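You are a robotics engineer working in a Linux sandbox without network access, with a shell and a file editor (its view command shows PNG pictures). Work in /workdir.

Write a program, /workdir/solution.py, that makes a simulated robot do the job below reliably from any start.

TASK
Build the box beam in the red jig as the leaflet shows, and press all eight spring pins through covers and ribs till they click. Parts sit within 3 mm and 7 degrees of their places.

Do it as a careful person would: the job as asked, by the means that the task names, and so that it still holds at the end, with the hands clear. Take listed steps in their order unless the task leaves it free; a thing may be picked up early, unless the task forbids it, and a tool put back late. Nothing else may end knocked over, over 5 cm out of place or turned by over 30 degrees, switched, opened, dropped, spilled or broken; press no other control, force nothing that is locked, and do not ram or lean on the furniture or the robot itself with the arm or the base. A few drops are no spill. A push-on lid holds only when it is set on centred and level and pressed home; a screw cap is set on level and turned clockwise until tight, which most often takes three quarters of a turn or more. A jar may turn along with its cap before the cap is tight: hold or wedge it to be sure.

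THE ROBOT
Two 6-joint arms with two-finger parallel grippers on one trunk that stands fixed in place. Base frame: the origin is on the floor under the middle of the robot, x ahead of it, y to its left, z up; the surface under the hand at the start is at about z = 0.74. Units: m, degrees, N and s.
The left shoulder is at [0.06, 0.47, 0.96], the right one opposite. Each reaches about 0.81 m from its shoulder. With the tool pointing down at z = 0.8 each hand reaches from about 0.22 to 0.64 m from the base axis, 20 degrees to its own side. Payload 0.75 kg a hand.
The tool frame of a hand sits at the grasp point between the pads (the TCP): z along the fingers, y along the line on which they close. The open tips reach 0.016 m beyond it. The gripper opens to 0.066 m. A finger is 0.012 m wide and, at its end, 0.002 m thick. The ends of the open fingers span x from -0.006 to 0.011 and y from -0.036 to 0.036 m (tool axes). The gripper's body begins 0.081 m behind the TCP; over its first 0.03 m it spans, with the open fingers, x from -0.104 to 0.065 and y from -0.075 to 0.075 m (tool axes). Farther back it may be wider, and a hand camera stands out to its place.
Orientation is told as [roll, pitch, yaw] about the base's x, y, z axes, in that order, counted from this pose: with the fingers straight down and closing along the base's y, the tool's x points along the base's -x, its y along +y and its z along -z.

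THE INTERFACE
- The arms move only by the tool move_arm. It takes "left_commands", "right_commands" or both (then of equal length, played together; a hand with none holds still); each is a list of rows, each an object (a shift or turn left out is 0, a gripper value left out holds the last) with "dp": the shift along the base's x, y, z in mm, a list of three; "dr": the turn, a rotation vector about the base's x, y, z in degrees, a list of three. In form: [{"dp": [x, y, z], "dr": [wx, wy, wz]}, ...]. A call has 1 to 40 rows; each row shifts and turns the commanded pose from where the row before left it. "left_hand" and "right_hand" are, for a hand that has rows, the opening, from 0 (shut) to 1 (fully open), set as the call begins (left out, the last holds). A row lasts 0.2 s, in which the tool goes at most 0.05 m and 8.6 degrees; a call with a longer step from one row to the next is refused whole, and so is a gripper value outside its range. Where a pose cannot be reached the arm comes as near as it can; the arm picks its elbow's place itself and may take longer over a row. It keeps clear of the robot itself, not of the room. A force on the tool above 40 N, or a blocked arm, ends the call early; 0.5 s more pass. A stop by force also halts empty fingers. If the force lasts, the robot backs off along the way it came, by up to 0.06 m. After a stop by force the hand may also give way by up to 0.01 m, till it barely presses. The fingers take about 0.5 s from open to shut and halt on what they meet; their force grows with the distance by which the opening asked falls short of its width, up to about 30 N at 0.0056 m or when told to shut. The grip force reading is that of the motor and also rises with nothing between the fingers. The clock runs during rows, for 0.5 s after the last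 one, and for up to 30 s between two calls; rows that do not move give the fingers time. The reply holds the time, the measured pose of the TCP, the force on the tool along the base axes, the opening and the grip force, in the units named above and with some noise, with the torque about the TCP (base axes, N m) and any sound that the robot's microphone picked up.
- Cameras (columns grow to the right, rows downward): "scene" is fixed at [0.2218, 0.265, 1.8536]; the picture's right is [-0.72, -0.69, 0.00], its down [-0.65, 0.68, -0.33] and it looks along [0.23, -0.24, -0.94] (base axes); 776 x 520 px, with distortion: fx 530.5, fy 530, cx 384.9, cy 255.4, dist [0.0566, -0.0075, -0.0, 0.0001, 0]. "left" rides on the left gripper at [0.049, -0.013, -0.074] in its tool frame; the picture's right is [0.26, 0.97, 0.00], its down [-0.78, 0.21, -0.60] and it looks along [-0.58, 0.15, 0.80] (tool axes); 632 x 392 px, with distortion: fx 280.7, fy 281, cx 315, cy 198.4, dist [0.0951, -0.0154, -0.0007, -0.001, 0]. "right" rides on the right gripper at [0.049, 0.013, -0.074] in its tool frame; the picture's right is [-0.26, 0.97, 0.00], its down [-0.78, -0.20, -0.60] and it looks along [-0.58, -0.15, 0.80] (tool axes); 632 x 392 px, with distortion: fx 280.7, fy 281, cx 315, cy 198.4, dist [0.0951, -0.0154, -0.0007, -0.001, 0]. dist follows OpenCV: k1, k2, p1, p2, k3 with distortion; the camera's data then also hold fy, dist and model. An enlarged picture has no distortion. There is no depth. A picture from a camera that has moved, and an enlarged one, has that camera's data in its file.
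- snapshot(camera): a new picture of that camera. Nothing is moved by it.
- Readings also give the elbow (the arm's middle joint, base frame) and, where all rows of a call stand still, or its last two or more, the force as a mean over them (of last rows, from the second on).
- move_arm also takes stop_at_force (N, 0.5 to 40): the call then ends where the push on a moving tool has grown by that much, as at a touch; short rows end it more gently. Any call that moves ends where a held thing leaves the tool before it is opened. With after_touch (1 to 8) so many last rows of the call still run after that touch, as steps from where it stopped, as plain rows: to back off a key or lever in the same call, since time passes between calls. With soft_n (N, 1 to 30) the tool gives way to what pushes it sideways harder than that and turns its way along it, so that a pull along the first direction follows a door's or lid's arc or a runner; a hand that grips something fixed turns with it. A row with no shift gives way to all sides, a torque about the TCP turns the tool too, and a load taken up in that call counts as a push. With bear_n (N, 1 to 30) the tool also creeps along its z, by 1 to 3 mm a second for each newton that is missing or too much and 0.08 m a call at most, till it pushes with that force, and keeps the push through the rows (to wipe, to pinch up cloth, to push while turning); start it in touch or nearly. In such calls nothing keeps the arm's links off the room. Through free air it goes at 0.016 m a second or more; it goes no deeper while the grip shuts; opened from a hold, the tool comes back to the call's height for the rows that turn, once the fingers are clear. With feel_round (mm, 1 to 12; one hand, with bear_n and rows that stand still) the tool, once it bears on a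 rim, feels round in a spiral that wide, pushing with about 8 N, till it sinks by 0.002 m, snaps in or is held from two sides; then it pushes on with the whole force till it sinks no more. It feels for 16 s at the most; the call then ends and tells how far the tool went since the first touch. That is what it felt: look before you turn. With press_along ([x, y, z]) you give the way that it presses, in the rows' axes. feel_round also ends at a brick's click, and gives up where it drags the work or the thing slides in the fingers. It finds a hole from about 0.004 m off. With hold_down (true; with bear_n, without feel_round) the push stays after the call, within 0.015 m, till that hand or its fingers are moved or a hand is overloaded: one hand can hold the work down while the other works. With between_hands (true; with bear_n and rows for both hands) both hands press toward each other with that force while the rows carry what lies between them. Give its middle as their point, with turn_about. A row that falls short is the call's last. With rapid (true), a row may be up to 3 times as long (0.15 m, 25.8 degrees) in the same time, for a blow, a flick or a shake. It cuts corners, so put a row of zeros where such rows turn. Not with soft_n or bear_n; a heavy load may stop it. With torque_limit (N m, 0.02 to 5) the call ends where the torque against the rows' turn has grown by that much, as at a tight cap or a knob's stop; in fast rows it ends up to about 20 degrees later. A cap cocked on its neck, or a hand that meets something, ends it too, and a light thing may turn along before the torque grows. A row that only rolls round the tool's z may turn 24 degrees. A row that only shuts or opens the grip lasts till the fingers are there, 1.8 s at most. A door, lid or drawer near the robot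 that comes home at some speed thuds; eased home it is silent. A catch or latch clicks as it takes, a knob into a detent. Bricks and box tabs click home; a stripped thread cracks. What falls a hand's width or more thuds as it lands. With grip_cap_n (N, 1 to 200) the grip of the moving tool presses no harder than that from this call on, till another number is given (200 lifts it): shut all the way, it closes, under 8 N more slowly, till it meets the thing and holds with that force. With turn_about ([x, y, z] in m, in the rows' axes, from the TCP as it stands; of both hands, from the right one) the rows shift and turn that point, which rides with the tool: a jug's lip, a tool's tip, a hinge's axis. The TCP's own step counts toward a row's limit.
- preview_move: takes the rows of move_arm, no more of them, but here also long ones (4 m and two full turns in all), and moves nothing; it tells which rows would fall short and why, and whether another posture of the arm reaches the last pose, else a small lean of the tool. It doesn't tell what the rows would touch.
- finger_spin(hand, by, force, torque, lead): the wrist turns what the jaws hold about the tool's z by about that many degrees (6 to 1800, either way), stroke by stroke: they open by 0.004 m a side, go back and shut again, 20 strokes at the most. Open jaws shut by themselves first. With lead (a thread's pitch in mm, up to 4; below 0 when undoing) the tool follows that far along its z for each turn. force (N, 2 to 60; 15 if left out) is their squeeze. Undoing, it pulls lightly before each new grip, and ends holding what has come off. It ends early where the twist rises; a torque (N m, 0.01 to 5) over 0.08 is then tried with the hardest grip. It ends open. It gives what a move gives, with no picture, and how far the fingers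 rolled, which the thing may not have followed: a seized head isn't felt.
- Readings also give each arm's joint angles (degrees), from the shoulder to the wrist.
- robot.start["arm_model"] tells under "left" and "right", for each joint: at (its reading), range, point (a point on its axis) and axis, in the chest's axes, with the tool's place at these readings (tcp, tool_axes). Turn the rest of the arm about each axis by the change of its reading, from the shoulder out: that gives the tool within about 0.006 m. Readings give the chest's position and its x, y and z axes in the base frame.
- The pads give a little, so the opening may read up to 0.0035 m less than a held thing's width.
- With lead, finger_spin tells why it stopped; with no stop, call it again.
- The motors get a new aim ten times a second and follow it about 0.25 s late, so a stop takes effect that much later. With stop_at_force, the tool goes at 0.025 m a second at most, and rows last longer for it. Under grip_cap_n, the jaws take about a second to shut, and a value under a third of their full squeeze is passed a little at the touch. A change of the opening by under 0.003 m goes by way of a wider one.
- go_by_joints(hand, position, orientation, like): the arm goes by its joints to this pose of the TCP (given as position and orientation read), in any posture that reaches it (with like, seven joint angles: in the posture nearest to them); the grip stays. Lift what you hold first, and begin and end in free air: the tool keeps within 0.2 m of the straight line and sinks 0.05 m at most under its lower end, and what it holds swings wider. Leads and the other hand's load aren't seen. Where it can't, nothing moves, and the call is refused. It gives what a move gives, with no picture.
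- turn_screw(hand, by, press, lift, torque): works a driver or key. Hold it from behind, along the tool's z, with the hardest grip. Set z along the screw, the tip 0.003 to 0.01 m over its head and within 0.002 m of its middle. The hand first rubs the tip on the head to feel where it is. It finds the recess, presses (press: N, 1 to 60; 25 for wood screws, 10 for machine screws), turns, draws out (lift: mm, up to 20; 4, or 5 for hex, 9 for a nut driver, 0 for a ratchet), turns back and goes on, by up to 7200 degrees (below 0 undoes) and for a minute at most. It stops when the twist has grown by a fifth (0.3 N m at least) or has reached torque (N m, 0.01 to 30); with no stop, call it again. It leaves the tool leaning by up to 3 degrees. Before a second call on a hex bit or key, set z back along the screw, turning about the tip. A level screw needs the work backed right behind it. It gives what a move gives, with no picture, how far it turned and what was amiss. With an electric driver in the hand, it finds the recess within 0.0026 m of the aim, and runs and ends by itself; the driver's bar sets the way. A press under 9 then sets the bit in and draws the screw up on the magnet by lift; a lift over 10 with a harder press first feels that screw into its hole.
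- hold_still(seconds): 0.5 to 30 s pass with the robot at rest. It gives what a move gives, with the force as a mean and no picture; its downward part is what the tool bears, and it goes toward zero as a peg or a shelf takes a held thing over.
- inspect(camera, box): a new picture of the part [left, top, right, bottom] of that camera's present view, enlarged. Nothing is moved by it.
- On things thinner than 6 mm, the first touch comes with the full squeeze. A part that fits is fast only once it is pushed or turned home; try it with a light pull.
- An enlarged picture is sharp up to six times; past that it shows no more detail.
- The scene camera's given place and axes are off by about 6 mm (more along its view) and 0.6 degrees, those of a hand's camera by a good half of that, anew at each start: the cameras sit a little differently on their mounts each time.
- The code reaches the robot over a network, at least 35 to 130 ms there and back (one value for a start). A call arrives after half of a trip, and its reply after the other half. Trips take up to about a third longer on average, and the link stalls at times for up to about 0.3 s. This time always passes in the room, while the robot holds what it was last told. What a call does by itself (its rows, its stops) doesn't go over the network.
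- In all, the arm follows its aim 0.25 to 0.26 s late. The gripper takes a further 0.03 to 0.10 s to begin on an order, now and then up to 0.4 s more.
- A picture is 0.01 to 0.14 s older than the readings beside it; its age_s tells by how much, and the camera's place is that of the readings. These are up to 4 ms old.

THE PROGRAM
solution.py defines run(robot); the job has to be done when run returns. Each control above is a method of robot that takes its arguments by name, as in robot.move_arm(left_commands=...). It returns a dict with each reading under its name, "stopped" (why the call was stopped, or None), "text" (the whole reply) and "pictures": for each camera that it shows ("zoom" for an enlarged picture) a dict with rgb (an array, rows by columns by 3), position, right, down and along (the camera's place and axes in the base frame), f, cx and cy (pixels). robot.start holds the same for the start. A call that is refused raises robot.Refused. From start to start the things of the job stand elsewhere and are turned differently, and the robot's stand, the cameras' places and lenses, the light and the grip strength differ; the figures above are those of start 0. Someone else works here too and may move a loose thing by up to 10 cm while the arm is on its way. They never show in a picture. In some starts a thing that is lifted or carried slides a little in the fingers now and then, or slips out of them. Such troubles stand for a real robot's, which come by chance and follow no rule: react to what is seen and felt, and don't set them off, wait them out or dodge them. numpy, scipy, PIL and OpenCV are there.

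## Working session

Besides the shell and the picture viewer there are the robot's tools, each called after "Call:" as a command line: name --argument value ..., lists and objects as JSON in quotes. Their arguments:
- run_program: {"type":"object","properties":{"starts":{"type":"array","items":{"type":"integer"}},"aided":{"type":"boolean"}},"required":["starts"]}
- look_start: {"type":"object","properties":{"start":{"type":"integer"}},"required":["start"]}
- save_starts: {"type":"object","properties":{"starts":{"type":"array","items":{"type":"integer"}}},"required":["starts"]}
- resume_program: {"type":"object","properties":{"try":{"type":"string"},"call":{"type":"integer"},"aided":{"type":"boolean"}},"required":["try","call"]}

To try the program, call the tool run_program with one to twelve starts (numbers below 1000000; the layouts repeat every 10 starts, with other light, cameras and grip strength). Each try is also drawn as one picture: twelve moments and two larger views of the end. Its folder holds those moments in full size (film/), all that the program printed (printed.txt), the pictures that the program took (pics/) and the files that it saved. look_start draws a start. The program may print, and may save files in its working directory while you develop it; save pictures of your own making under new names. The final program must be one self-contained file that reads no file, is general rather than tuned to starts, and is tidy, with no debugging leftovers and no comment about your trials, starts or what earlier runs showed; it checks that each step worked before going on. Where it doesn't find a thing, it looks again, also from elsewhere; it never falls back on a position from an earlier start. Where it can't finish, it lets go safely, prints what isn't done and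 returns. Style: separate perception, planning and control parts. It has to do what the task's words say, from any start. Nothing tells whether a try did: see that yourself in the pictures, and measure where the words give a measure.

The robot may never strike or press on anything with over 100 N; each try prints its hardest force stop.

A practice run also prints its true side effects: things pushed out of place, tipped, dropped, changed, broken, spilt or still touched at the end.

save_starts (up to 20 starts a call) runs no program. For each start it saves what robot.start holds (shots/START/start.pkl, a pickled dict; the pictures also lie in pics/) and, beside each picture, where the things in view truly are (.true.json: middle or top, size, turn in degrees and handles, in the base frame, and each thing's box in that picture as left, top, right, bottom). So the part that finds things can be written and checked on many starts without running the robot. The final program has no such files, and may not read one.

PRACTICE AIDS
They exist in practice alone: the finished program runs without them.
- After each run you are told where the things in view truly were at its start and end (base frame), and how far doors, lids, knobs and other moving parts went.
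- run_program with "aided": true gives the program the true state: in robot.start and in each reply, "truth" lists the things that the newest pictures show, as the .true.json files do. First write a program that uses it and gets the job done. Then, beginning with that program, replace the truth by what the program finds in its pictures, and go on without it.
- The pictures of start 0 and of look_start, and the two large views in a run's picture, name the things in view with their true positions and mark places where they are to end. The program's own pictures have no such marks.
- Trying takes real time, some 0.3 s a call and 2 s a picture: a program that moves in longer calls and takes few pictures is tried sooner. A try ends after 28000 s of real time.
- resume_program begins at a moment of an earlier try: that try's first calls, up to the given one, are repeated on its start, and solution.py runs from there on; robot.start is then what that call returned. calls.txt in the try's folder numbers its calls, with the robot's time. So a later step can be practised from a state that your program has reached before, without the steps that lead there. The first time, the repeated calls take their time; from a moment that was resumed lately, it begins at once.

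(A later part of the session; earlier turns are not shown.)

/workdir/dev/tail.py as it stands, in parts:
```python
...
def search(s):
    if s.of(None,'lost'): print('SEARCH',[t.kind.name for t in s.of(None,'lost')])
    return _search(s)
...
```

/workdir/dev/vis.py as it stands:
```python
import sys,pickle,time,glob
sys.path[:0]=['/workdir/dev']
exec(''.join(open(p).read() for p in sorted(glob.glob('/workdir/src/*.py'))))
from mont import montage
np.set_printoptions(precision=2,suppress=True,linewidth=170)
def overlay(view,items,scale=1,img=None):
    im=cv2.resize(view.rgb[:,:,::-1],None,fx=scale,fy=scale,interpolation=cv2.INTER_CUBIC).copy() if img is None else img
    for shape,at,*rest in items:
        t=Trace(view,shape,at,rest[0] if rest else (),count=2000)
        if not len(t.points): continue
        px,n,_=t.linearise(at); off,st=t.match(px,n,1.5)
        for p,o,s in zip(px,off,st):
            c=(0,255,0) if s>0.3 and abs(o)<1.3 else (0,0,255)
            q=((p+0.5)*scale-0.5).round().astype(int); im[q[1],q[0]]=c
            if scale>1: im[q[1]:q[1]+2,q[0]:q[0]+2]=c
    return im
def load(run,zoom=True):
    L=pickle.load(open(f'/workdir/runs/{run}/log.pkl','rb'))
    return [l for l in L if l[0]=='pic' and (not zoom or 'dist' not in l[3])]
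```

```bash
cd /workdir && cat src/d_kinematics.py; cat dev/tail.py dev/t2.py dev/brief.sh dev/part.sh dev/ck.py
```

```text
# ======================================================================================
# PLANNING: the arms' kinematics
# ======================================================================================

USED_JOINTS = [0, 1, 3, 4, 5, 6]
SHOULDER_STRENGTH = 8.6  # N m: against more than this a shoulder may hold and sink, but not rise


def about_y(degrees):
    c, s = np.cos(np.radians(degrees)), np.sin(np.radians(degrees))
    return np.array([[c, 0, s], [0, 1, 0], [-s, 0, c]])


def about_z(degrees):
    c, s = np.cos(np.radians(degrees)), np.sin(np.radians(degrees))
    return np.array([[c, -s, 0], [s, c, 0], [0, 0, 1]])


def read_pose(reply, side):
    rotation = Rotation.from_euler("xyz", reply[f"{side}_orientation"], degrees=True).as_matrix()
    return pose(1000 * np.array(reply[f"{side}_position"]), rotation @ POINTING_DOWN)


class Linkage:
    """An arm as its readings describe it: waist, shoulder, elbow and a wrist of three joints."""

    def __init__(self, model, chest):
        points = 1000 * (np.array(model["point"]) + chest)
        self.shoulder, self.sense = points[1], model["axis"][0][2]
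        upper = points[3] - points[1]
        self.upper, self.fore = np.linalg.norm(upper), np.linalg.norm(points[5] - points[3])
        self.hand = np.linalg.norm(1000 * (np.array(model["tcp"]) + chest) - points[5])
        self.crook = np.degrees(np.arctan2(upper @ np.cross(model["axis"][1], Z), upper[2])) - model["at"][1]
        self.limits = np.array(model["range"])[USED_JOINTS] + np.outer([2, 0.4, 2, 2, 2, 2], [1, -1])
        self.limits[2, 0] = self.crook + 6

    def chain(self, q):
        """The tool's pose, and a point on each joint's axis with that axis."""
        waist = about_z(self.sense * q[0])
        elbow = self.shoulder + self.upper * waist @ about_y(q[1] + self.crook)[:, 2]
        forearm = waist @ about_y(q[1] + q[2]) @ about_z(self.sense * q[3])
        wrist = elbow + self.fore * forearm[:, 2]
        tool = forearm @ about_y(q[4]) @ about_z(self.sense * q[5])
        points = np.array([self.shoulder, self.shoulder, elbow, wrist, wrist, wrist])
        axes = np.array([self.sense * Z, waist[:, 1], waist[:, 1],
                         self.sense * forearm[:, 2], forearm[:, 1], self.sense * tool[:, 2]])
        return pose(wrist + self.hand * tool[:, 2], tool), points, axes

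    def tool(self, q):
        return self.chain(q)[0]

    def jacobian(self, q):
        """The tool's nudge for one degree of each joint."""
        tool, points, axes = self.chain(q)
        return np.vstack([np.cross(axes, tool[:3, 3] - points).T * (np.pi / 180), axes.T])

    def solve(self, tools):
        """Joint angles for tool poses, with the elbow up and the wrist bent down; out of reach, at full stretch."""
        reach = tools[..., :3, 3] - self.hand * tools[..., :3, 2] - self.shoulder
        cosine = ((reach ** 2).sum(-1) - self.upper ** 2 - self.fore ** 2) / (2 * self.upper * self.fore)
        bend, bearing = np.arccos(np.clip(cosine, -1, 1)), np.arctan2(reach[..., 1], reach[..., 0])
        lean = (np.arctan2(np.hypot(reach[..., 0], reach[..., 1]), reach[..., 2])
                - np.arctan2(self.fore * np.sin(bend), self.upper + self.fore * np.cos(bend)))
        cb, sb, cp, sp = (f(a)[..., None] for a in (bearing, lean + bend) for f in (np.cos, np.sin))
        out = cb * tools[..., 0, :3] + sb * tools[..., 1, :3]
        across = cb * tools[..., 1, :3] - sb * tools[..., 0, :3]
        under, along = cp * out - sp * tools[..., 2, :3], sp * out + cp * tools[..., 2, :3]
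        q = np.degrees(np.stack([self.sense * bearing, lean, bend, self.sense * np.arctan2(across[..., 2], under[..., 2]),
                                 np.arccos(np.clip(along[..., 2], -1, 1)),
                                 self.sense * np.arctan2(along[..., 1], -along[..., 0])], -1))
        return q + [0, -self.crook, self.crook, 0, 0, 0]

    def blend(self, q, tool):
        """Joint angles from their coarse readings and the finer reading of the tool's pose."""
        weights = 1 / np.array([0.1, 0.1, 0.1, 0.05, 0.05, 0.05])
        rows = np.vstack([self.jacobian(q) * weights[:, None], np.eye(6) / 0.1])
        return q + np.linalg.lstsq(rows, np.r_[gap(self.tool(q), tool) * weights, np.zeros(6)], rcond=None)[0]

    def loads(self, q, payload):
        """Roughly the torque about each joint (N m) of the arm's own weight and of a payload (N)."""
        tool, points, axes = self.chain(q)
        lumps = [(5.1, points[2], 1), (3.2, points[3], 2), (4.5, (points[3] + tool[:3, 3]) / 2, 5),
                 (payload, carry(tool, 12 * Z), 5)]
        return sum(weight * (np.cross(at - points, -Z) * axes).sum(1) * (np.arange(6) <= last)
                   for weight, at, last in lumps) / 1000


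class ArmModel:
    """An arm as it truly stands: its joints' zero points are off, and so is its camera's place beside the fingers."""

    ERRORS = [1.5, 1.0, 1.0, 3.0, 2.0, 3.0, 2.0, 2.0, 2.0, 0.4, 0.4, 0.4]

    def __init__(self, start, side):
        self.side = side
        self.linkage = Linkage(start["arm_model"][side], start["chest position"])
        self.told_fingers = inverse(told_camera(start["pictures"][side])) @ read_pose(start, side)
        self.fingers = self.told_fingers
        self.errors = np.zeros(12)

    def tool(self, q, errors=None):
        errors = self.errors if errors is None else errors
        return self.linkage.tool(q + errors[:6]) @ nudged(np.eye(4), errors[6:])

    def camera(self, q, errors=None):
        return self.tool(q, errors) @ inverse(self.fingers)

    def joints(self, tools, near=None):
        q = self.linkage.solve(tools @ inverse(nudged(np.eye(4), self.errors[6:]))) - self.errors[:6]
        q[..., 5] = (q[..., 5] + 180) % 360 - 180
        if near is not None:
            q[..., 5] += 360 * np.round((near[5] - q[..., 5]) / 360)
        return q

    def outward(self, tool):
        return unit((tool[:3, 3] - self.linkage.hand * tool[:3, 2] - self.linkage.shoulder) * [1, 1, 0])

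    def spare_shoulder(self, start, path, payload):
        """The path, bent outward wherever an overloaded shoulder would have to rise: there the elbow does the lifting."""
        spared = [start]
        for q in path:
            tool = self.tool(q)
            if self.linkage.loads(spared[-1], payload)[1] > SHOULDER_STRENGTH:
                while q[1] < spared[-1][1] - 0.1 and q[2] > self.linkage.crook + 15:
                    tool = shifted(tool, 0.5 * self.outward(tool))
                    q = self.joints(tool, q)
            spared.append(q)
        return spared[1:]

    def strain(self, q):
        """A cost for postures near full stretch, near a straight wrist or near a joint's end; infinite past them."""
        bend, wrist = q[..., 2] - self.linkage.crook, q[..., 4]
        cost = (np.maximum(50 - bend, 0) / 18) ** 2 + (np.maximum(42 - wrist, 0) / 16) ** 2
        cost += (np.maximum(np.abs(q[..., 5]) - 155, 0) / 8) ** 2 + (np.maximum(np.abs(q[..., 3]) - 70, 0) / 30) ** 2
        room = np.minimum(q - self.linkage.limits[:, 0], self.linkage.limits[:, 1] - q)
        cost += np.maximum(4 - room[..., 1], 0) ** 2 / 6
        inside = (room > [2, 0.2, 2, 2, 2, 2]).all(-1)
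        return np.where(inside & (bend > 17) & (wrist > 13) & (np.abs(q[..., 3]) < 120), cost, np.inf)


class Calibration:
    """Finds both arms' errors and the jig's pose from the hand cameras' sightings of the jig and of the fingers."""

    def __init__(self, models, jig):
        self.models, self.sightings, self.finger_fits = models, [], {model: [] for model in models}
        self.prior = np.r_[np.zeros(24), jig[:2, 3], yaw_of(jig)]
        self.prior_doubt = np.r_[ArmModel.ERRORS, ArmModel.ERRORS, 15, 15, 1.0]
        self.terms, self.spread = self.prior.copy(), np.diag(self.prior_doubt ** 2)

    def jig(self, terms=None):
        x, y, yaw = (self.terms if terms is None else terms)[24:]
        return level_pose((x, y, TABLE), yaw)

    def _misfit(self, model, q, seen):
        """How far a pose seen from the camera is off the jig's, and how that changes with the terms."""
        first = 12 * self.models.index(model)

        def misfit(terms):
            return gap(self.jig(terms), model.camera(q, terms[first:first + 12]) @ seen)

        now = misfit(self.terms)
        return now, np.column_stack([(misfit(self.terms + step) - now) / 0.01 for step in 0.01 * np.eye(27)])

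    def expected_doubt(self, model, q):
        change = self._misfit(model, q, inverse(model.camera(q)) @ self.jig())[1]
        return change @ self.spread @ change.T + doubt(1.0, 0.3)

    def see_fingers(self, model, fit):
        """Takes a fit of the fingers, made in the camera's own frame."""
        fits = self.finger_fits[model]
        fits.append(fit)
        weights = [np.linalg.inv(f.spread + doubt(0.1, 0.05)) for f in fits]
        pull = sum(weight @ gap(model.told_fingers, f.at) for weight, f in zip(weights, fits))
        model.fingers = nudged(model.told_fingers, np.linalg.solve(sum(weights), pull))

    def see_jig(self, model, q, seen, spread):
        """Takes the jig's pose in the camera's frame, and solves for all terms anew; odd sightings count for less."""
        self.sightings.append((model, q, seen, np.linalg.inv(spread + doubt(0.35, 0.12))))
        for round_ in range(5):
            normal = np.diag(self.prior_doubt ** -2.0)
            pull = normal @ (self.prior - self.terms)
            for *sighting, weight in self.sightings:
                misfit, change = self._misfit(*sighting)
                weight = weight / (1 + (misfit @ weight @ misfit / 40) * (round_ > 1))
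                normal += change.T @ weight @ change
                pull -= change.T @ weight @ misfit
            self.spread = np.linalg.inv(normal)
            self.terms = self.terms + self.spread @ pull
        for model, errors in zip(self.models, self.terms[:24].reshape(2, 12)):
            model.errors = errors
# ---------------- development only ----------------
import pickle,time,traceback,sys,os,io
np.set_printoptions(precision=2,suppress=True,linewidth=170)
class Spy:
    def __init__(s,robot,n=0): s._r=robot; s.n=n; s.start=robot.start; s.Refused=robot.Refused; s.last=robot.start; s.truth=None
    def __getattr__(s,name):
        f=getattr(s._r,name)
        def call(**k):
            r=f(**k); s.n+=1; s.last=r if 'time' in r else s.last
            if r.get('truth'): s.truth=r['truth']
            extra=[l for l in r['text'].splitlines() if 'stops so far' not in l and any(w in l.lower() for w in ('heard','sound','click','thud','stop','short','felt','sank'))]
            if extra: print('   [%d] %s: %s'%(s.n,name,' / '.join(extra)[:400]))
            return r
        return call
G=globals(); SPY=[None]; QUIET=[True]; KEEP=[False]; VIEWS=[]
NAMED={k:v for k,v in G.items() if isinstance(v,(Kind,type))}
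NAMED.update({k+'.shape':v.shape for k,v in list(NAMED.items()) if isinstance(v,Kind)}); NAMED.update({'goal%d'%i:g for i,g in enumerate(GOALS)})
IDS={id(v):k for k,v in NAMED.items()}
class P(pickle.Pickler):
    def persistent_id(s,o): return 'robot' if o is SPY[0] else IDS.get(id(o))
class U(pickle.Unpickler):
    def persistent_load(s,k): return SPY[0] if k=='robot' else NAMED[k]
def checkpoint(job,k):
    for a in job.bench.arms: a.reply={x:v for x,v in a.reply.items() if x!='pictures'}
    P(open('ck_%d.pkl'%SPY[0].n,'wb')).dump((job,k)); print('=== checkpoint call %d (goal %s) t=%.0f cpu=%.0f'%(SPY[0].n,k,SPY[0].last['time'],time.process_time()))
def overlay(view,items,scale=1,img=None):
    im=cv2.resize(view.rgb[:,:,::-1],None,fx=scale,fy=scale,interpolation=cv2.INTER_CUBIC).copy() if img is None else img
    for shape,at,*rest in items:
        t=Trace(view,shape,at,rest[0] if rest else (),count=2000)
        if not len(t.points): continue
        px,n,_=t.linearise(at); off,st=t.match(px,n,1.5)
        for p,o,s in zip(px,off,st):
            c=(0,255,0) if s>0.3 and abs(o)<1.3 else (0,0,255)
            q=((p+0.5)*scale-0.5).round().astype(int); im[q[1],q[0]]=c
            if scale>1: im[q[1]:q[1]+2,q[0]:q[0]+2]=c
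    return im
_fit=fit_shape; _lik=likeliest_fit; IM={}; HOLD=[]
def f1(v): return '['+' '.join('%.1f'%x for x in v)+']'
def draw(view,shape,at,screens):
    n=SPY[0].n
    if view.size[0]<800:
        IM[n]=overlay(view,[(shape,at,screens)],2,IM.get(n)); cv2.imwrite('v%03d.jpg'%n,IM[n],[1,80])
        for m in [m for m in IM if m!=n]: del IM[m]
def keep(who,name,views,shape,guess,spread,screens,at):
    if KEEP[0]: P(open('fits.pkl','ab')).dump((SPY[0].n,who,name,[(cv2.imencode('.jpg',v.rgb,[1,97])[1],v.f,v.middle,v.camera,v.screens) for v in views],shape,guess,spread,screens,at))
def true_off(kind,at):
    T=[1000*np.array(t['centre']) for t in (SPY[0].truth or []) if kind.name in t['name'] and 'centre' in t]
    if not T: return ''
    d=min((kind.middle(at)-t for t in T),key=np.linalg.norm)
    return ' TRUE'+f1(d) if np.linalg.norm(d)<40 else ''
def likeliest_fit(views,kind,guess,spreads,screens=()):
    HOLD.clear(); fit=_lik(views,kind,guess,spreads,screens); who=sys._getframe(1).f_code.co_name
    print('   [%d] %s #%d %s d %s%s'%(SPY[0].n,who.replace('check_',''),HOLD.index(fit),' '.join('%.2f/%.2f'%(f.support,f.firmness) for f in HOLD),f1(gap(guess,fit.at)),true_off(kind,fit.at)))
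    draw(views[-1],kind.shape,fit.at,screens); keep(who,kind.name,views,kind.shape,guess,spreads,screens,fit.at)
    return fit
def fit_shape(views,shape,guess,spread,screens=(),tries=6):
    fit=_fit(views,shape,guess,spread,screens,tries); who=sys._getframe(1).f_code.co_name
    if who=='<genexpr>' or who=='<listcomp>': who=sys._getframe(2).f_code.co_name
    if who=='likeliest_fit': HOLD.append(fit)
    elif not QUIET[0] and who!='best_resting_fit':
        name=IDS.get(id(shape),'beam').split('.')[0]
        print('   [%d] %s %.2f/%.2f n%d d %s%s'%(SPY[0].n,who,fit.support,fit.firmness,fit.points,f1(gap(guess,fit.at)),true_off(G[name],fit.at) if name in G else ''))
        draw(views[0],shape,fit.at,screens); keep(who,name,views,shape,guess,spread,screens,fit.at)
    return fit
def trace(cls,name,say):
    f=getattr(cls,name)
    def g(s,*a,**k):
        r=f(s,*a,**k)
        if not QUIET[0]: print(say(s,r,*a,**k))
        return r
    setattr(cls,name,g)
def before(cls,name,say):
    f=getattr(cls,name)
    def g(s,*a,**k):
        print(say(s,*a,**k)); return f(s,*a,**k)
    setattr(cls,name,g)
def tilt(t): return 't%.0f%s'%(angle_between(t[:3,2],-Z),'H' if t[2,0]>0 else 'L')
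trace(Arm,'step_to',lambda s,r,goal,point,height,free=True,**k:'   [%d] step h%.0f %s rot %.1f'%(SPY[0].n,height,f1(-s.miss(goal,point)),np.linalg.norm(gap(goal,s.tool)[3:])))
trace(Arm,'glide',lambda s,r,*t,**k:'   [%d] glide %s'%(SPY[0].n,f1(gap(t[-1],s.tool))))
trace(Arm,'grip',lambda s,r,o,**k:'   [%d] grip %s -> %.1f force %.1f'%(SPY[0].n,o,s.width,s.reading('grasp_force')))
before(Hands,'pick_up',lambda s,th,m:'PICK %s %s by %s %s o%s w%s sk%s cost %.1f final %s'%(th.kind.name,th.kind.middle(th.at).round(),m.side,tilt(th.at@m.approach),m.opening,m.grasp.width,m.skew,m.cost,m.final))
before(Hands,'set_down',lambda s,a,d:'SET DOWN %s %s'%(d[:3,3].round(),tilt(d@inverse(a.load.in_hand))))
before(Hands,'hand_over',lambda s,a,m:'HAND OVER %s %s %s'%(m.destination[:3,3].round(),tilt(m.destination@inverse(a.load.in_hand)),tilt(m.destination@m.taker.approach)))
before(Hands,'build_in',lambda s,a,g,d:'BUILD IN %s %s by %s %s bend %.0f'%(g.kind.name,g.in_channel[:3,3],a.side,tilt(d@inverse(a.load.in_hand)),a.model.joints(d@inverse(a.load.in_hand))[2]-a.linkage.crook))
_send=Arm.send
def send(s,commands,*a,**k):
    q0,aim0,c0=s.q.copy(),s.aim.copy(),s.command.copy()
    try: return _send(s,commands,*a,**k)
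    finally:
        pickle.dump(dict(n=SPY[0].n,side=s.side,who=sys._getframe(1).f_code.co_name,q0=q0,aim0=aim0,c0=c0,commands=np.array(commands),c1=s.command,aim=s.aim,q=s.q,payload=s.payload,astray=s.astray,free=sys._getframe(1).f_locals.get('free',True),
                         F=s.reading('ft_force'),M=s.reading('moment'),terms=s.slack.terms.copy(),raw=s.reading('joint angles')),open('moves.pkl','ab')) if KEEP[0] else 0
Arm.send=send
def resumed(robot):
    """resume_program: the checkpoint is named in /workdir/dev/resume.txt"""
    if robot.start['time']<1: return None
    path=open('/workdir/dev/resume.txt').read().strip(); SPY[0].n=int(path.split('_')[-1][:-4])
    return U(open(path,'rb')).load()
trace(Bench,'survey',lambda s,r:'SURVEY '+' '.join('%s%s%s'%(t.kind.name[:3],t.kind.middle(t.at).round().astype(int),'LOST' if t.state=='lost' else '') for t in s.things if t.state in('loose','lost')))
trace(Arm,'press',lambda s,r,f:'   [%d] press %d at %s F %s w %.1f'%(SPY[0].n,f,f1(s.tool[:3,3]),f1(s.reading('ft_force')),s.width))
before(Hands,'push',lambda s,th,p:'PUSH %s %s by %s %s way %s'%(th.kind.name,th.kind.middle(th.at).round(),p.side,tilt(th.at@p.approach),p.way.round()))
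before(Hands,'discard',lambda s,a:'DISCARD %s'%a.load.kind.name)
before(Hands,'press_home',lambda s,th,d:'PRESS HOME %s'%f1(gap(d,th.at)))
trace(Bench,'look_at',lambda s,r,t,*a:'   [%d] look_at %s %s'%(SPY[0].n,t.round(),'none' if r is None else 'from %s'%(r.camera[:3,3]-t).round()))
_search=Bench.search
def search(s):
    if s.of(None,'lost'): print('SEARCH',[t.kind.name for t in s.of(None,'lost')])
    return _search(s)
Bench.search=search
_setback=Setback.__init__
def sb(s,*a): print('!! [%d] %s'%(SPY[0].n,str(a[0])[:150])); _setback(s,*a)
Setback.__init__=sb
STEPS_PER_GOAL=18; KEEP[0]=True
def run(robot):
    SPY[0]=spy=Spy(robot); t0=time.time()
    try:
        job,k0=resumed(robot) or (None,0)
        if job is None:
            job=Job(spy); job.bench.take_stock(); print(' '.join('%s%s%s'%(t.kind.name[:3],t.kind.middle(t.at).round().astype(int),'LOST' if t.state=='lost' else '') for t in job.bench.things)); checkpoint(job,0)
        QUIET[0]=False
        for k in range(k0,18):
            if not job.fill(GOALS[k]): break
            checkpoint(job,k+1)
        job.leave()
        print('RESULT',18-len(job.open_goals()),'calls',spy.n,'real %.0f'%(time.time()-t0))
    except Exception: traceback.print_exc(file=sys.stdout)
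    finally: print('\n'*3000)
#!/bin/bash
# brief.sh [run]: setbacks and results
cd /workdir/runs; d=${1:-$(ls -d [0-9]* | tail -1)}; for x in ${d%%_*}*; do echo "## $x"; awk '/^=== checkpoint/{g=$6} /^!!|^RESULT|^DISCARD|^PUSH|^PRESS HOME|^SEARCH|thud|Error|^  File/{print "g" g, $0}' $x/printed.txt | sed 's/  */ /g; s/\[ /[/g; s/; the commanded.*//; s/(the readings.*//' | cut -c1-170; done
#!/bin/bash
# part.sh run from to : log lines between two call numbers
awk -v a=$2 -v b=$3 '{ if (match($0,/\[[0-9]+\] /) && RSTART<6) n=substr($0,RSTART+1,RLENGTH-3)+0; if (n>=a && n<=b && NF) print }' /workdir/runs/$1/printed.txt | sed 's/  */ /g; s/\[ /[/g; s/-0\.0/0/g; s/ 0\.0/ 0/g' | cut -c1-${4:-170}
from vis import *
exec(open('/workdir/dev/tail.py').read())
SPY[0]=object()
def ck(path): return U(open('/workdir/runs/'+path,'rb')).load()[0]
def fits(run):
    f=open('/workdir/runs/%s/fits.pkl'%run,'rb'); out=[]
    while True:
        try: n,who,name,png,fo,mid,cam,scr,shape,guess,spread,screens,at=U(f).load()
        except EOFError: return out
        v=View(dict(f=fo,cx=mid[0],cy=mid[1],rgb=cv2.imdecode(png,1)),cam); v.screens=scr
        out.append(dict(n=n,who=who,name=name,view=v,shape=shape,guess=guess,spread=spread,screens=screens,at=at))
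```

```bash
cd /workdir && grep -h "=== checkpoint" runs/036_start11/printed.txt | cut -c1-80; tail -3 runs/036_start11/calls.txt; grep -h RESULT runs/036_*/printed.txt; cat /tmp/q.py; cat /tmp/r.py; cat dev/offline.py; nproc; free -g
```

```text
=== checkpoint call 47 (goal 0) t=136 cpu=10
=== checkpoint call 70 (goal 1) t=188 cpu=13
=== checkpoint call 95 (goal 2) t=243 cpu=18
=== checkpoint call 118 (goal 3) t=286 cpu=22
=== checkpoint call 162 (goal 4) t=385 cpu=30
=== checkpoint call 207 (goal 5) t=495 cpu=36
=== checkpoint call 238 (goal 6) t=566 cpu=39
=== checkpoint call 271 (goal 7) t=636 cpu=43
=== checkpoint call 315 (goal 8) t=750 cpu=47
=== checkpoint call 363 (goal 9) t=843 cpu=54
=== checkpoint call 410 (goal 10) t=940 cpu=60
=== checkpoint call 514 (goal 11) t=1184 cpu=90
=== checkpoint call 541 (goal 12) t=1250 cpu=95
=== checkpoint call 585 (goal 13) t=1343 cpu=103
=== checkpoint call 625 (goal 14) t=1429 cpu=108
=== checkpoint call 669 (goal 15) t=1520 cpu=116
=== checkpoint call 693 (goal 16) t=1564 cpu=119
=== checkpoint call 738 (goal 17) t=1676 cpu=124
=== checkpoint call 779 (goal 18) t=1768 cpu=126
779 1768.0 s move_arm
780 1776.6 s move_arm
781 1779.0 s move_arm
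RESULT 4 calls 326 real 478
RESULT 18 calls 781 real 1219
RESULT 17 calls 886 real 1379
RESULT 18 calls 925 real 1377
import sys; sys.path.insert(0,'/workdir/dev')
from offline import *
def desc(m,at,ap=True):
    t=at@(m.approach if ap else m.grasp.tool)
    return '%s t%.0f%s o%s w%.0f sk%.0f'%(m.side[0],angle_between(t[:3,2],-Z),'H' if t[2,0]>0 else 'L',m.opening,m.grasp.width,m.skew)
class FakeHands:
    def __init__(s,b): s.b=b
    def pick_up(s,th,m):
        print(' | %s(%.0f,%.0f) %.1f %s'%(th.kind.name[:3],*th.kind.middle(th.at)[:2],m.cost,desc(m,th.at)),end='')
        a=s.b.arms[m.side=='right']; a.load=th; th.state='held'; th.grasp=m.grasp; th.in_hand=inverse(m.grasp.tool)
    def push(s,th,p): print(' | PUSH',th.kind.middle(th.at)[:2].round(),p.way.round(),end=''); th.at=p.outcome
    def set_down(s,a,d): th=a.load; a.load=None; th.at=d; th.state='loose'; print(' -> (%.0f,%.0f)'%tuple(th.kind.middle(d)[:2]),end='')
    def hand_over(s,a,m):
        th=a.load; a.load=None; s.b.other(a).load=th; th.grasp=m.taker.grasp; th.in_hand=inverse(th.grasp.tool); print(' -> hand',end='')
    def build_in(s,a,g,d):
        th=a.load; a.load=None; th.at=d; th.state='set'; t=d@inverse(th.in_hand); print(' -> goal t%.0f%s z%.0f'%(angle_between(t[:3,2],-Z),'H' if t[2,0]>0 else 'L',th.grasp.point[2]),end='')
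    def discard(s,a): raise SystemExit('discard')
for k in map(int,sys.argv[1:]):
    b=quick(k); j=Job.__new__(Job); j.bench=b; j.hands=FakeHands(b); j.models=[a.model for a in b.arms]; j.at_hand=None
    b.things=[t for t in b.things if t.state!='lost']
    print('layout',k,'jig',j.channel()[:3,3])
    for g in GOALS:
        t0=time.time()
        for _ in range(12):
            try: j.advance()
            except Setback as e: print(' !!',e,end=''); break
            if g not in j.open_goals(): break
        print(' %.0fs'%(time.time()-t0))
        if g in j.open_goals(): break
import sys; sys.path.insert(0,'/workdir/dev')
from offline import *
for k in range(10):
    b=quick(k); C=b.of(JIG)[0].at@pose((0,0,10)); models=[a.model for a in b.arms]
    fixed=[(t.kind.shape,t.at) for t in b.things if t.state=='fixed']+[(PLATFORM,np.eye(4))]
    beam=[(g.kind.shape,C@g.in_channel) for g in GOALS if g.kind in (CHANNEL,BAFFLE,COVER)]
    for th in b.things:
        if th.state!='loose' or th.kind in (CHANNEL,BAFFLE): continue
        t0=time.time(); later=taking_cost(models,th.kind,th.at,Room(fixed+beam),5)
        if later<5: continue
        later=taking_cost(models,th.kind,th.at,Room(fixed+beam)); now=taking_cost(models,th.kind,th.at,b.room(th)); bare=taking_cost(models,th.kind,th.at,Room(fixed))
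        s='%d %s %s later %.1f now %.1f bare %.1f %.1fs'%(k,th.kind.name,th.kind.middle(th.at).round(),later,now,bare,time.time()-t0)
        if now>5:
            t0=time.time(); p=freeing_push(models,th.kind,th.at,b.room(th),b.table_edge)
            s+=' push None' if p is None else ' push %s t%.0f way %s move %s turn %.0f -> %.1f'%(p.side,angle_between((th.at@p.approach)[:3,2],-Z),p.way.round(),(th.kind.middle(p.outcome)-th.kind.middle(th.at)).round(),gap(th.at,p.outcome)[5],taking_cost(models,th.kind,p.outcome,b.room(th)))
            s+=' %.1fs'%(time.time()-t0)
        print(s,flush=True)
from vis import *
def bench(k,run='016'):
    o=pickle.load(open(f'/workdir/runs/{run}_start{k}/log.pkl','rb'))
    class R: start=o['start']
    b=Bench(R)
    for a,e,f in zip(b.arms,o['errors'],o['fingers']): a.model.errors=e; a.model.fingers=f
    rgb,f,m,cam,seen=o['top']; top=View(dict(rgb=rgb,f=f,cx=m[0],cy=m[1]),cam); top.seen=seen
    b.first_survey(top,o['jig'])
    return b,top,o
KINDS={k.name:k for k in (JIG,LEAFLET,RACK,PIN_STAND,CHANNEL,RIB,BAFFLE,COVER,PIN)}
def quick(k,run='016'):
    o=pickle.load(open(f'/workdir/runs/{run}_start{k}/log.pkl','rb'))
    class R: start=o['start']
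    b=Bench(R)
    for a,e,f in zip(b.arms,o['errors'],o['fingers']): a.model.errors=e; a.model.fingers=f
    T,b.table_edge=pickle.load(open(f'/workdir/dev/things{k}.pkl','rb'))
    b.things=[Thing(KINDS[n],at,s) for n,at,s in T]
    return b
2
               total        used        free      shared  buff/cache   available
Mem:               3           0           3           0           0           3
Swap:              0           0           0
```

```bash
cd /workdir && grep -h " hold #" runs/036_*/printed.txt | python3 -c "
import sys,re,numpy as np
L=[l for l in sys.stdin]
out=[]
for l in L:
    m=re.search(r'#(\d).* d \[([^\]]*)\]',l); v=np.array(m.group(2).split(),float); out.append((int(m.group(1)),np.linalg.norm(v[:3]),np.linalg.norm(v[3:])))
out=np.array(out); print(len(out))
for k in range(3):
    o=out[out[:,0]==k]; print(k,len(o),np.percentile(o[:,1],[50,90,99,100]).round(1),np.percentile(o[:,2],[50,90,99,100]).round(1))
print(out[out[:,0]>0].round(1).tolist())
"; grep -n "thud" runs/0*/printed.txt | cut -c1-150
```

```text
272
0 232 [0.2 0.8 1.9 2.5] [0.2 0.7 1.6 2.4]
1 38 [2.8 4.7 7.9 9.4] [ 2.8  4.9 10.5 12.7]
2 2 [6.1 8.4 9.  9. ] [7.4 8.7 9.  9. ]
[[1.0, 3.1, 0.7], [1.0, 2.3, 2.8], [1.0, 3.8, 1.6], [1.0, 2.6, 0.9], [1.0, 2.3, 2.1], [1.0, 5.0, 5.1], [1.0, 4.3, 6.8], [1.0, 9.4, 12.7], [1.0, 2.1, 0.9], [1.0, 3.3, 2.9], [1.0, 1.1, 1.4], [1.0, 4.0, 4.1], [1.0, 2.3, 2.6], [2.0, 3.2, 9.0], [1.0, 2.0, 1.9], [1.0, 2.3, 3.2], [1.0, 1.5, 0.3], [1.0, 0.8, 3.6], [1.0, 2.9, 3.3], [1.0, 2.8, 2.7], [1.0, 5.1, 5.1], [1.0, 4.0, 4.6], [1.0, 3.4, 3.5], [1.0, 2.0, 2.9], [1.0, 1.5, 1.7], [1.0, 1.4, 2.3], [1.0, 0.7, 3.2], [1.0, 2.6, 4.7], [2.0, 9.0, 5.7], [1.0, 3.4, 3.8], [1.0, 2.4, 1.8], [1.0, 3.3, 3.5], [1.0, 3.8, 3.8], [1.0, 3.2, 2.8], [1.0, 3.1, 1.4], [1.0, 2.5, 2.6],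 [1.0, 4.6, 4.6], [1.0, 5.2, 3.6], [1.0, 1.6, 2.0], [1.0, 3.9, 2.0]]
runs/023_start0/printed.txt:90:   [123] move_arm: heard: thud / stops so far: 4, the hardest at 40 N
runs/031_start1/printed.txt:69:   [308] move_arm: heard: thud / stopped in row 12 (right hand): the held thing left the tool; the commanded pose is no
runs/033_start1/printed.txt:62:   [424] move_arm: heard: thud
```

```bash
cd /workdir && grep -n "left the tool" runs/0*/printed.txt | cut -c1-150; dev/brief.sh 036; sed -n 62,72p runs/031_start1/printed.txt | cut -c1-200; sed -n 56,64p runs/033_start1/printed.txt | cut -c1-200
```

```text
runs/031_start1/printed.txt:69:   [308] move_arm: heard: thud / stopped in row 12 (right hand): the held thing left the tool; the commanded pose is no
runs/031_start1/printed.txt:70:the right arm's move ended early: stopped in row 12 (right hand): the held thing left the tool; the commanded pose is n
runs/036_start10/printed.txt:175:   [227] move_arm: stopped in row 9 (left hand): the held thing left the tool; the commanded pose is now the measured
runs/036_start10/printed.txt:176:!! [227] the left arm's move ended early: stopped in row 9 (left hand): the held thing left the tool; the commanded p
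runs/036_start10/printed.txt:177:the left arm's move ended early: stopped in row 9 (left hand): the held thing left the tool; the commanded pose is no
## 036_start10
g0) !! [58] the fingers shut to 12 mm on the pin
g0) !! [76] the pin is not where it was
g2) !! [153] the rib is held up, 41 mm short
g3) !! [195] the rib is held up, 40 mm short
g4) !! [227] the left arm's move ended early: stopped in row 9 (left hand): the held thing left the tool
g4) !! [242] no hand gets at the rib
g4) !! [254] no hand gets at the rib
g4) !! [266] no hand gets at the rib
g4) !! [278] no hand gets at the rib
g4) !! [290] no hand gets at the rib
g4) !! [302] no hand gets at the rib
g4) !! [314] no hand gets at the rib
g4) !! [326] no hand gets at the rib
g4) RESULT 4 calls 326 real 478
## 036_start11
g10) !! [415] the pin is not where it was
g10) !! [460] the pin is not seen in its place
g18) RESULT 18 calls 781 real 1219
## 036_start16
g0) !! [49] the channel is not where it was
g6) !! [236] the baffle is held up, 40 mm short
g7) !! [295] the baffle is held up, 12 mm short
g7) !! [310] the baffle is held up, 14 mm short
g11) !! [531] the pin isn't home
g11) PRESS HOME [0.3 -0.2 3.5 0.9 2.6 -84.2]
g16) !! [772] the fingers shut to 32 mm on the pin
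g16) !! [792] the fingers shut to 32 mm on the pin
g17) !! [829] no hand gets at the pin
g17) !! [838] no hand gets at the pin
g17) !! [844] no hand gets at the pin
g17) !! [850] no hand gets at the pin
g17) !! [856] no hand gets at the pin
g17) !! [862] no hand gets at the pin
g17) !! [868] no hand gets at the pin
g17) !! [874] no hand gets at the pin
g17) !! [880] no hand gets at the pin
g17) RESULT 17 calls 886 real 1379
## 036_start18
g3) !! [197] the rib is held up, 8 mm short
g6) !! [326] the baffle is held up, 14 mm short
g6) !! [341] the baffle is held up, 13 mm short
g7) !! [406] the baffle is held up, 12 mm short
g7) !! [428] the baffle is held up, 28 mm short
g8) !! [508] the cover isn't home
g17) !! [878] the fingers shut to 11 mm on the pin
g18) RESULT 18 calls 925 real 1377
   [303] step h4.0 off [ 0.16 -0.19  4.88] rot [ 0.  -0.8  0.2] F [ 2.  -0.8  3.4]
   [304] step h0.0 off [-0.15 -0.13 -1.07] rot [ 0.1 -0.3  0.3] F [-14.   -1.    4.3]
   [305] grip 0 -> 15.8 force 32.7
   [306] glide off [ 0.  -1.8 -0.1 -0.3 -0.2 -0.1]
   [307] check_hold COVER sup 0.59/0.56 n 205 d [ 0.06 -0.1  -0.54 -0.2  -0.08 -0.17] sd [0.19 0.16 0.18 0.23 0.26 0.18]
   [307] check_hold COVER sup 0.59/0.56 n 205 d [ 0.13 -0.08 -0.63 -0.29 -0.11 -0.2 ] sd [0.2  0.17 0.19 0.24 0.27 0.2 ]
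SET DOWN [341. 110. 740.] t32L
   [308] move_arm: heard: thud / stopped in row 12 (right hand): the held thing left the tool; the commanded pose is now the measured one
the right arm's move ended early: stopped in row 12 (right hand): the held thing left the tool; the commanded pose is now the measured one
   [311] check_hold COVER sup 0.06/0.01 n 163 d [-0.18  0.26  0.24  0.1   0.28 -0.46] sd [0.45 0.42 0.5  0.67 0.65 0.44]
   [311] check_hold COVER sup 0.10/0.02 n 347 d [  1.36  -0.61   3.1  -11.49   9.51   0.93] sd [0.47 0.32 0.45 0.71 0.57 0.39]
   [408] hold #0 0.34/0.31 0.46/0.44 0.48/0.47 d [0.4 -0.2 0.6 0.0 0.3 -0.2]
the pin is not seen in the fingers
   [409] glide [0.2 -0.4 0.9 -0.1 -0.0 0.0]
   [410] hold #0 0.32/0.30 0.42/0.37 0.43/0.39 d [0.6 -0.1 0.6 0.1 0.4 -0.1]
SURVEY cov[628 -80 749] pin[ 449 -202  746]LOST pin[ 324 -111  746]LOST pin[ 402 -259  746] pin[ 281 -178  746] pin[323 -23 747] pin[ 439 -112  746] pin[ 527 -185  746]
PICK pin [ 281. -178.  746.] by right t34H o32 w12 sk0 cost 1.0 final True
   [424] move_arm: heard: thud
   [426] recognise 0.47/0.41 n94 d [-2.3 2.3 -0.2 -0.0 0.0 -1.1]
   [426] recognise 0.34/0.24 n88 d [-1.5 2.7 -0.2 -0.1 0.2 1.4]
```

```bash
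cd /workdir && python3 - <<'E'
import re,glob,numpy as np
for f in sorted(glob.glob('runs/036_*/printed.txt')):
    seq=[]
    for l in open(f):
        m=re.search(r'press (\d+) at \[([^\]]*)\].* w ([\d.]+)',l)
        if m: seq.append((int(m.group(1)),np.array(m.group(2).split(),float),float(m.group(3))))
        elif 'snap' in l: seq.append('snap')
        elif seq and 'press' not in l:
            s=[x for x in seq if x!='snap']
            if s and len(s)>1:
                print(f[9:16],' '.join('SNAP' if x=='snap' else '%d:%.1f/%.1f'%(x[0],np.linalg.norm((x[1]-s[0][1])[:2]),x[1][2]-s[0][1][2]) for x in seq))
            seq=[]
E
dev/part.sh 036_start11 440 462 | grep -v 'glide\|seen_pl'
```

```text
start11 4:0.0/0.0 8:0.1/-0.1 11:0.3/-0.2 14:1.1/-0.5 17:2.4/-1.3 20:15.2/-8.7 24:15.3/-9.0 0:14.5/-8.7
start11 4:0.0/0.0 8:0.4/-2.8 11:0.2/-5.5 SNAP 14:0.3/-8.6 0:0.1/-8.5
start11 4:0.0/0.0 8:0.7/-2.9 11:1.1/-5.2 SNAP 14:1.5/-8.6 0:1.3/-8.4
start11 4:0.0/0.0 8:0.5/-2.6 11:0.5/-4.4 SNAP 14:0.7/-8.6 0:0.3/-8.5
start11 4:0.0/0.0 8:1.0/-3.7 11:1.3/-5.6 SNAP 14:1.7/-9.5 0:1.6/-9.2
start11 4:0.0/0.0 8:0.2/-2.7 11:0.3/-4.8 SNAP 14:1.0/-9.1 0:0.9/-8.8
start11 4:0.0/0.0 8:1.0/-2.7 11:1.3/-4.6 SNAP 14:1.6/-8.2 0:1.3/-8.0
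start11 4:0.0/0.0 8:1.5/-3.3 11:2.5/-5.3 SNAP 14:3.2/-9.5 0:3.2/-9.3
start11 4:0.0/0.0 8:0.3/-3.1 11:0.2/-5.3 SNAP 14:0.3/-9.1 0:0.4/-8.8
start16 4:0.0/0.0 8:0.2/-1.7 11:0.9/-4.5 SNAP 14:2.1/-9.8 0:1.9/-9.5
start16 4:0.0/0.0 8:1.3/-2.3 11:2.2/-4.6 14:2.6/-5.7 17:2.8/-10.5 20:2.7/-13.3 0:3.1/-12.0
start16 8:0.0/0.0 SNAP 11:0.9/-3.2 0:1.1/-2.8
start16 4:0.0/0.0 8:0.1/-2.2 11:0.2/-4.0 SNAP 14:0.6/-8.7 0:0.4/-8.5
start16 4:0.0/0.0 8:1.4/-3.1 11:1.1/-4.5 SNAP 14:1.7/-9.2 0:1.6/-8.9
start16 4:0.0/0.0 8:0.5/-2.9 11:0.6/-4.6 SNAP 14:1.1/-8.9 0:0.7/-8.5
start16 4:0.0/0.0 8:0.4/-0.1 11:1.9/-0.5 SNAP 14:1.5/-9.3 0:1.3/-9.4
start16 4:0.0/0.0 8:0.8/-2.6 11:1.3/-4.6 SNAP 14:1.7/-9.3 0:1.3/-8.9
start18 4:0.0/0.0 8:0.9/-2.3 11:2.7/-4.3 SNAP 14:3.6/-8.2 0:3.3/-8.1
start18 4:0.0/0.0 8:1.1/-1.7 SNAP 11:0.8/-6.3 0:0.6/-6.3
start18 4:0.0/0.0 8:1.2/-3.9 11:1.4/-4.7 SNAP 14:3.7/-12.1 0:3.6/-11.6
start18 4:0.0/0.0 8:0.7/-2.1 11:2.3/-4.2 SNAP 14:4.2/-8.7 0:4.5/-8.5
start18 4:0.0/0.0 8:0.6/-3.1 11:1.2/-5.8 SNAP 14:1.5/-10.7 0:1.3/-10.2
start18 4:0.0/0.0 8:0.3/-3.2 11:0.5/-5.1 SNAP 14:0.6/-10.8 0:0.4/-9.6
start18 4:0.0/0.0 8:0.6/-2.7 11:2.5/-5.3 SNAP 14:3.1/-9.9 0:3.2/-9.9
start18 4:0.0/0.0 8:0.6/-1.5 11:1.4/-4.8 SNAP 14:1.9/-9.9 0:2.1/-9.7
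 [441] step h20 [1.7 -0.9 19.8] rot 0.5
 [442] step h16 [0.3 0.4 15.4] rot 0.4
 [443] hold #1 0.62/0.58 0.68/0.65 d [-2.7 -8.8 -1.9 -12.1 3.7 0.2]
 [444] step h13 [-1.3 -1.3 13.4] rot 13.1
 [445] step h9 [-0.2 -1.3 9.6] rot 12.9
 [446] press 4 at [530.1 119.3 835.8] F [-9.1 3.7 4.8] w 12.7
 [447] press 8 at [530.2 119.3 835.7] F [-2.2 1.9 9.3] w 12.7
 [448] press 11 at [530.4 119.2 835.6] F [-9.3 4.0 12.1] w 12.7
 [449] press 14 at [531.1 118.9 835.3] F [-7.5 3.7 15.7] w 12.7
 [450] press 17 at [532.5 119.7 834.5] F [-0.9 2.0 19.4] w 12.7
 [451] press 20 at [538.6 131.9 827.1] F [-11.7 7.4 22.0] w 12.7
 [452] press 24 at [538.9 131.8 826.8] F [-11.5 6.9 31.4] w 12.7
 [453] press 0 at [538.6 131.1 827.1] F [6.0 -2.6 -1.9] w 12.7
 [454] grip 16 -> 15.6 force 0
 [458] look_at [524. 100. 803.] from [-85. 48. 140.]
 [458] set #2 09/0.03 0.14/0.06 0.18/0.17 d [7.2 13.6 -7.7 -30.2 16.6 -0.9]
 [460] look_at [524. 100. 803.] from [-61. 199. 99.]
 [460] set #1 08/0.03 0.14/0.05 0.15/0.04 d [1.4 3.8 -5.0 -8.5 3.1 -0.1]
!! [460] the pin is not seen in its place
the pin is not seen in its place
SURVEY pin[280 -178 746] pin[450 -204 746] pin[329 -307 746] pin[602 131 746] pin[401 -260 746] pin[323 -23 747] pin[526 -187 746] pin[438 -113 747]
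PICK pin [329. -307. 746.] by right t22H o32 w12 sk0 cost 1.2 final False
```

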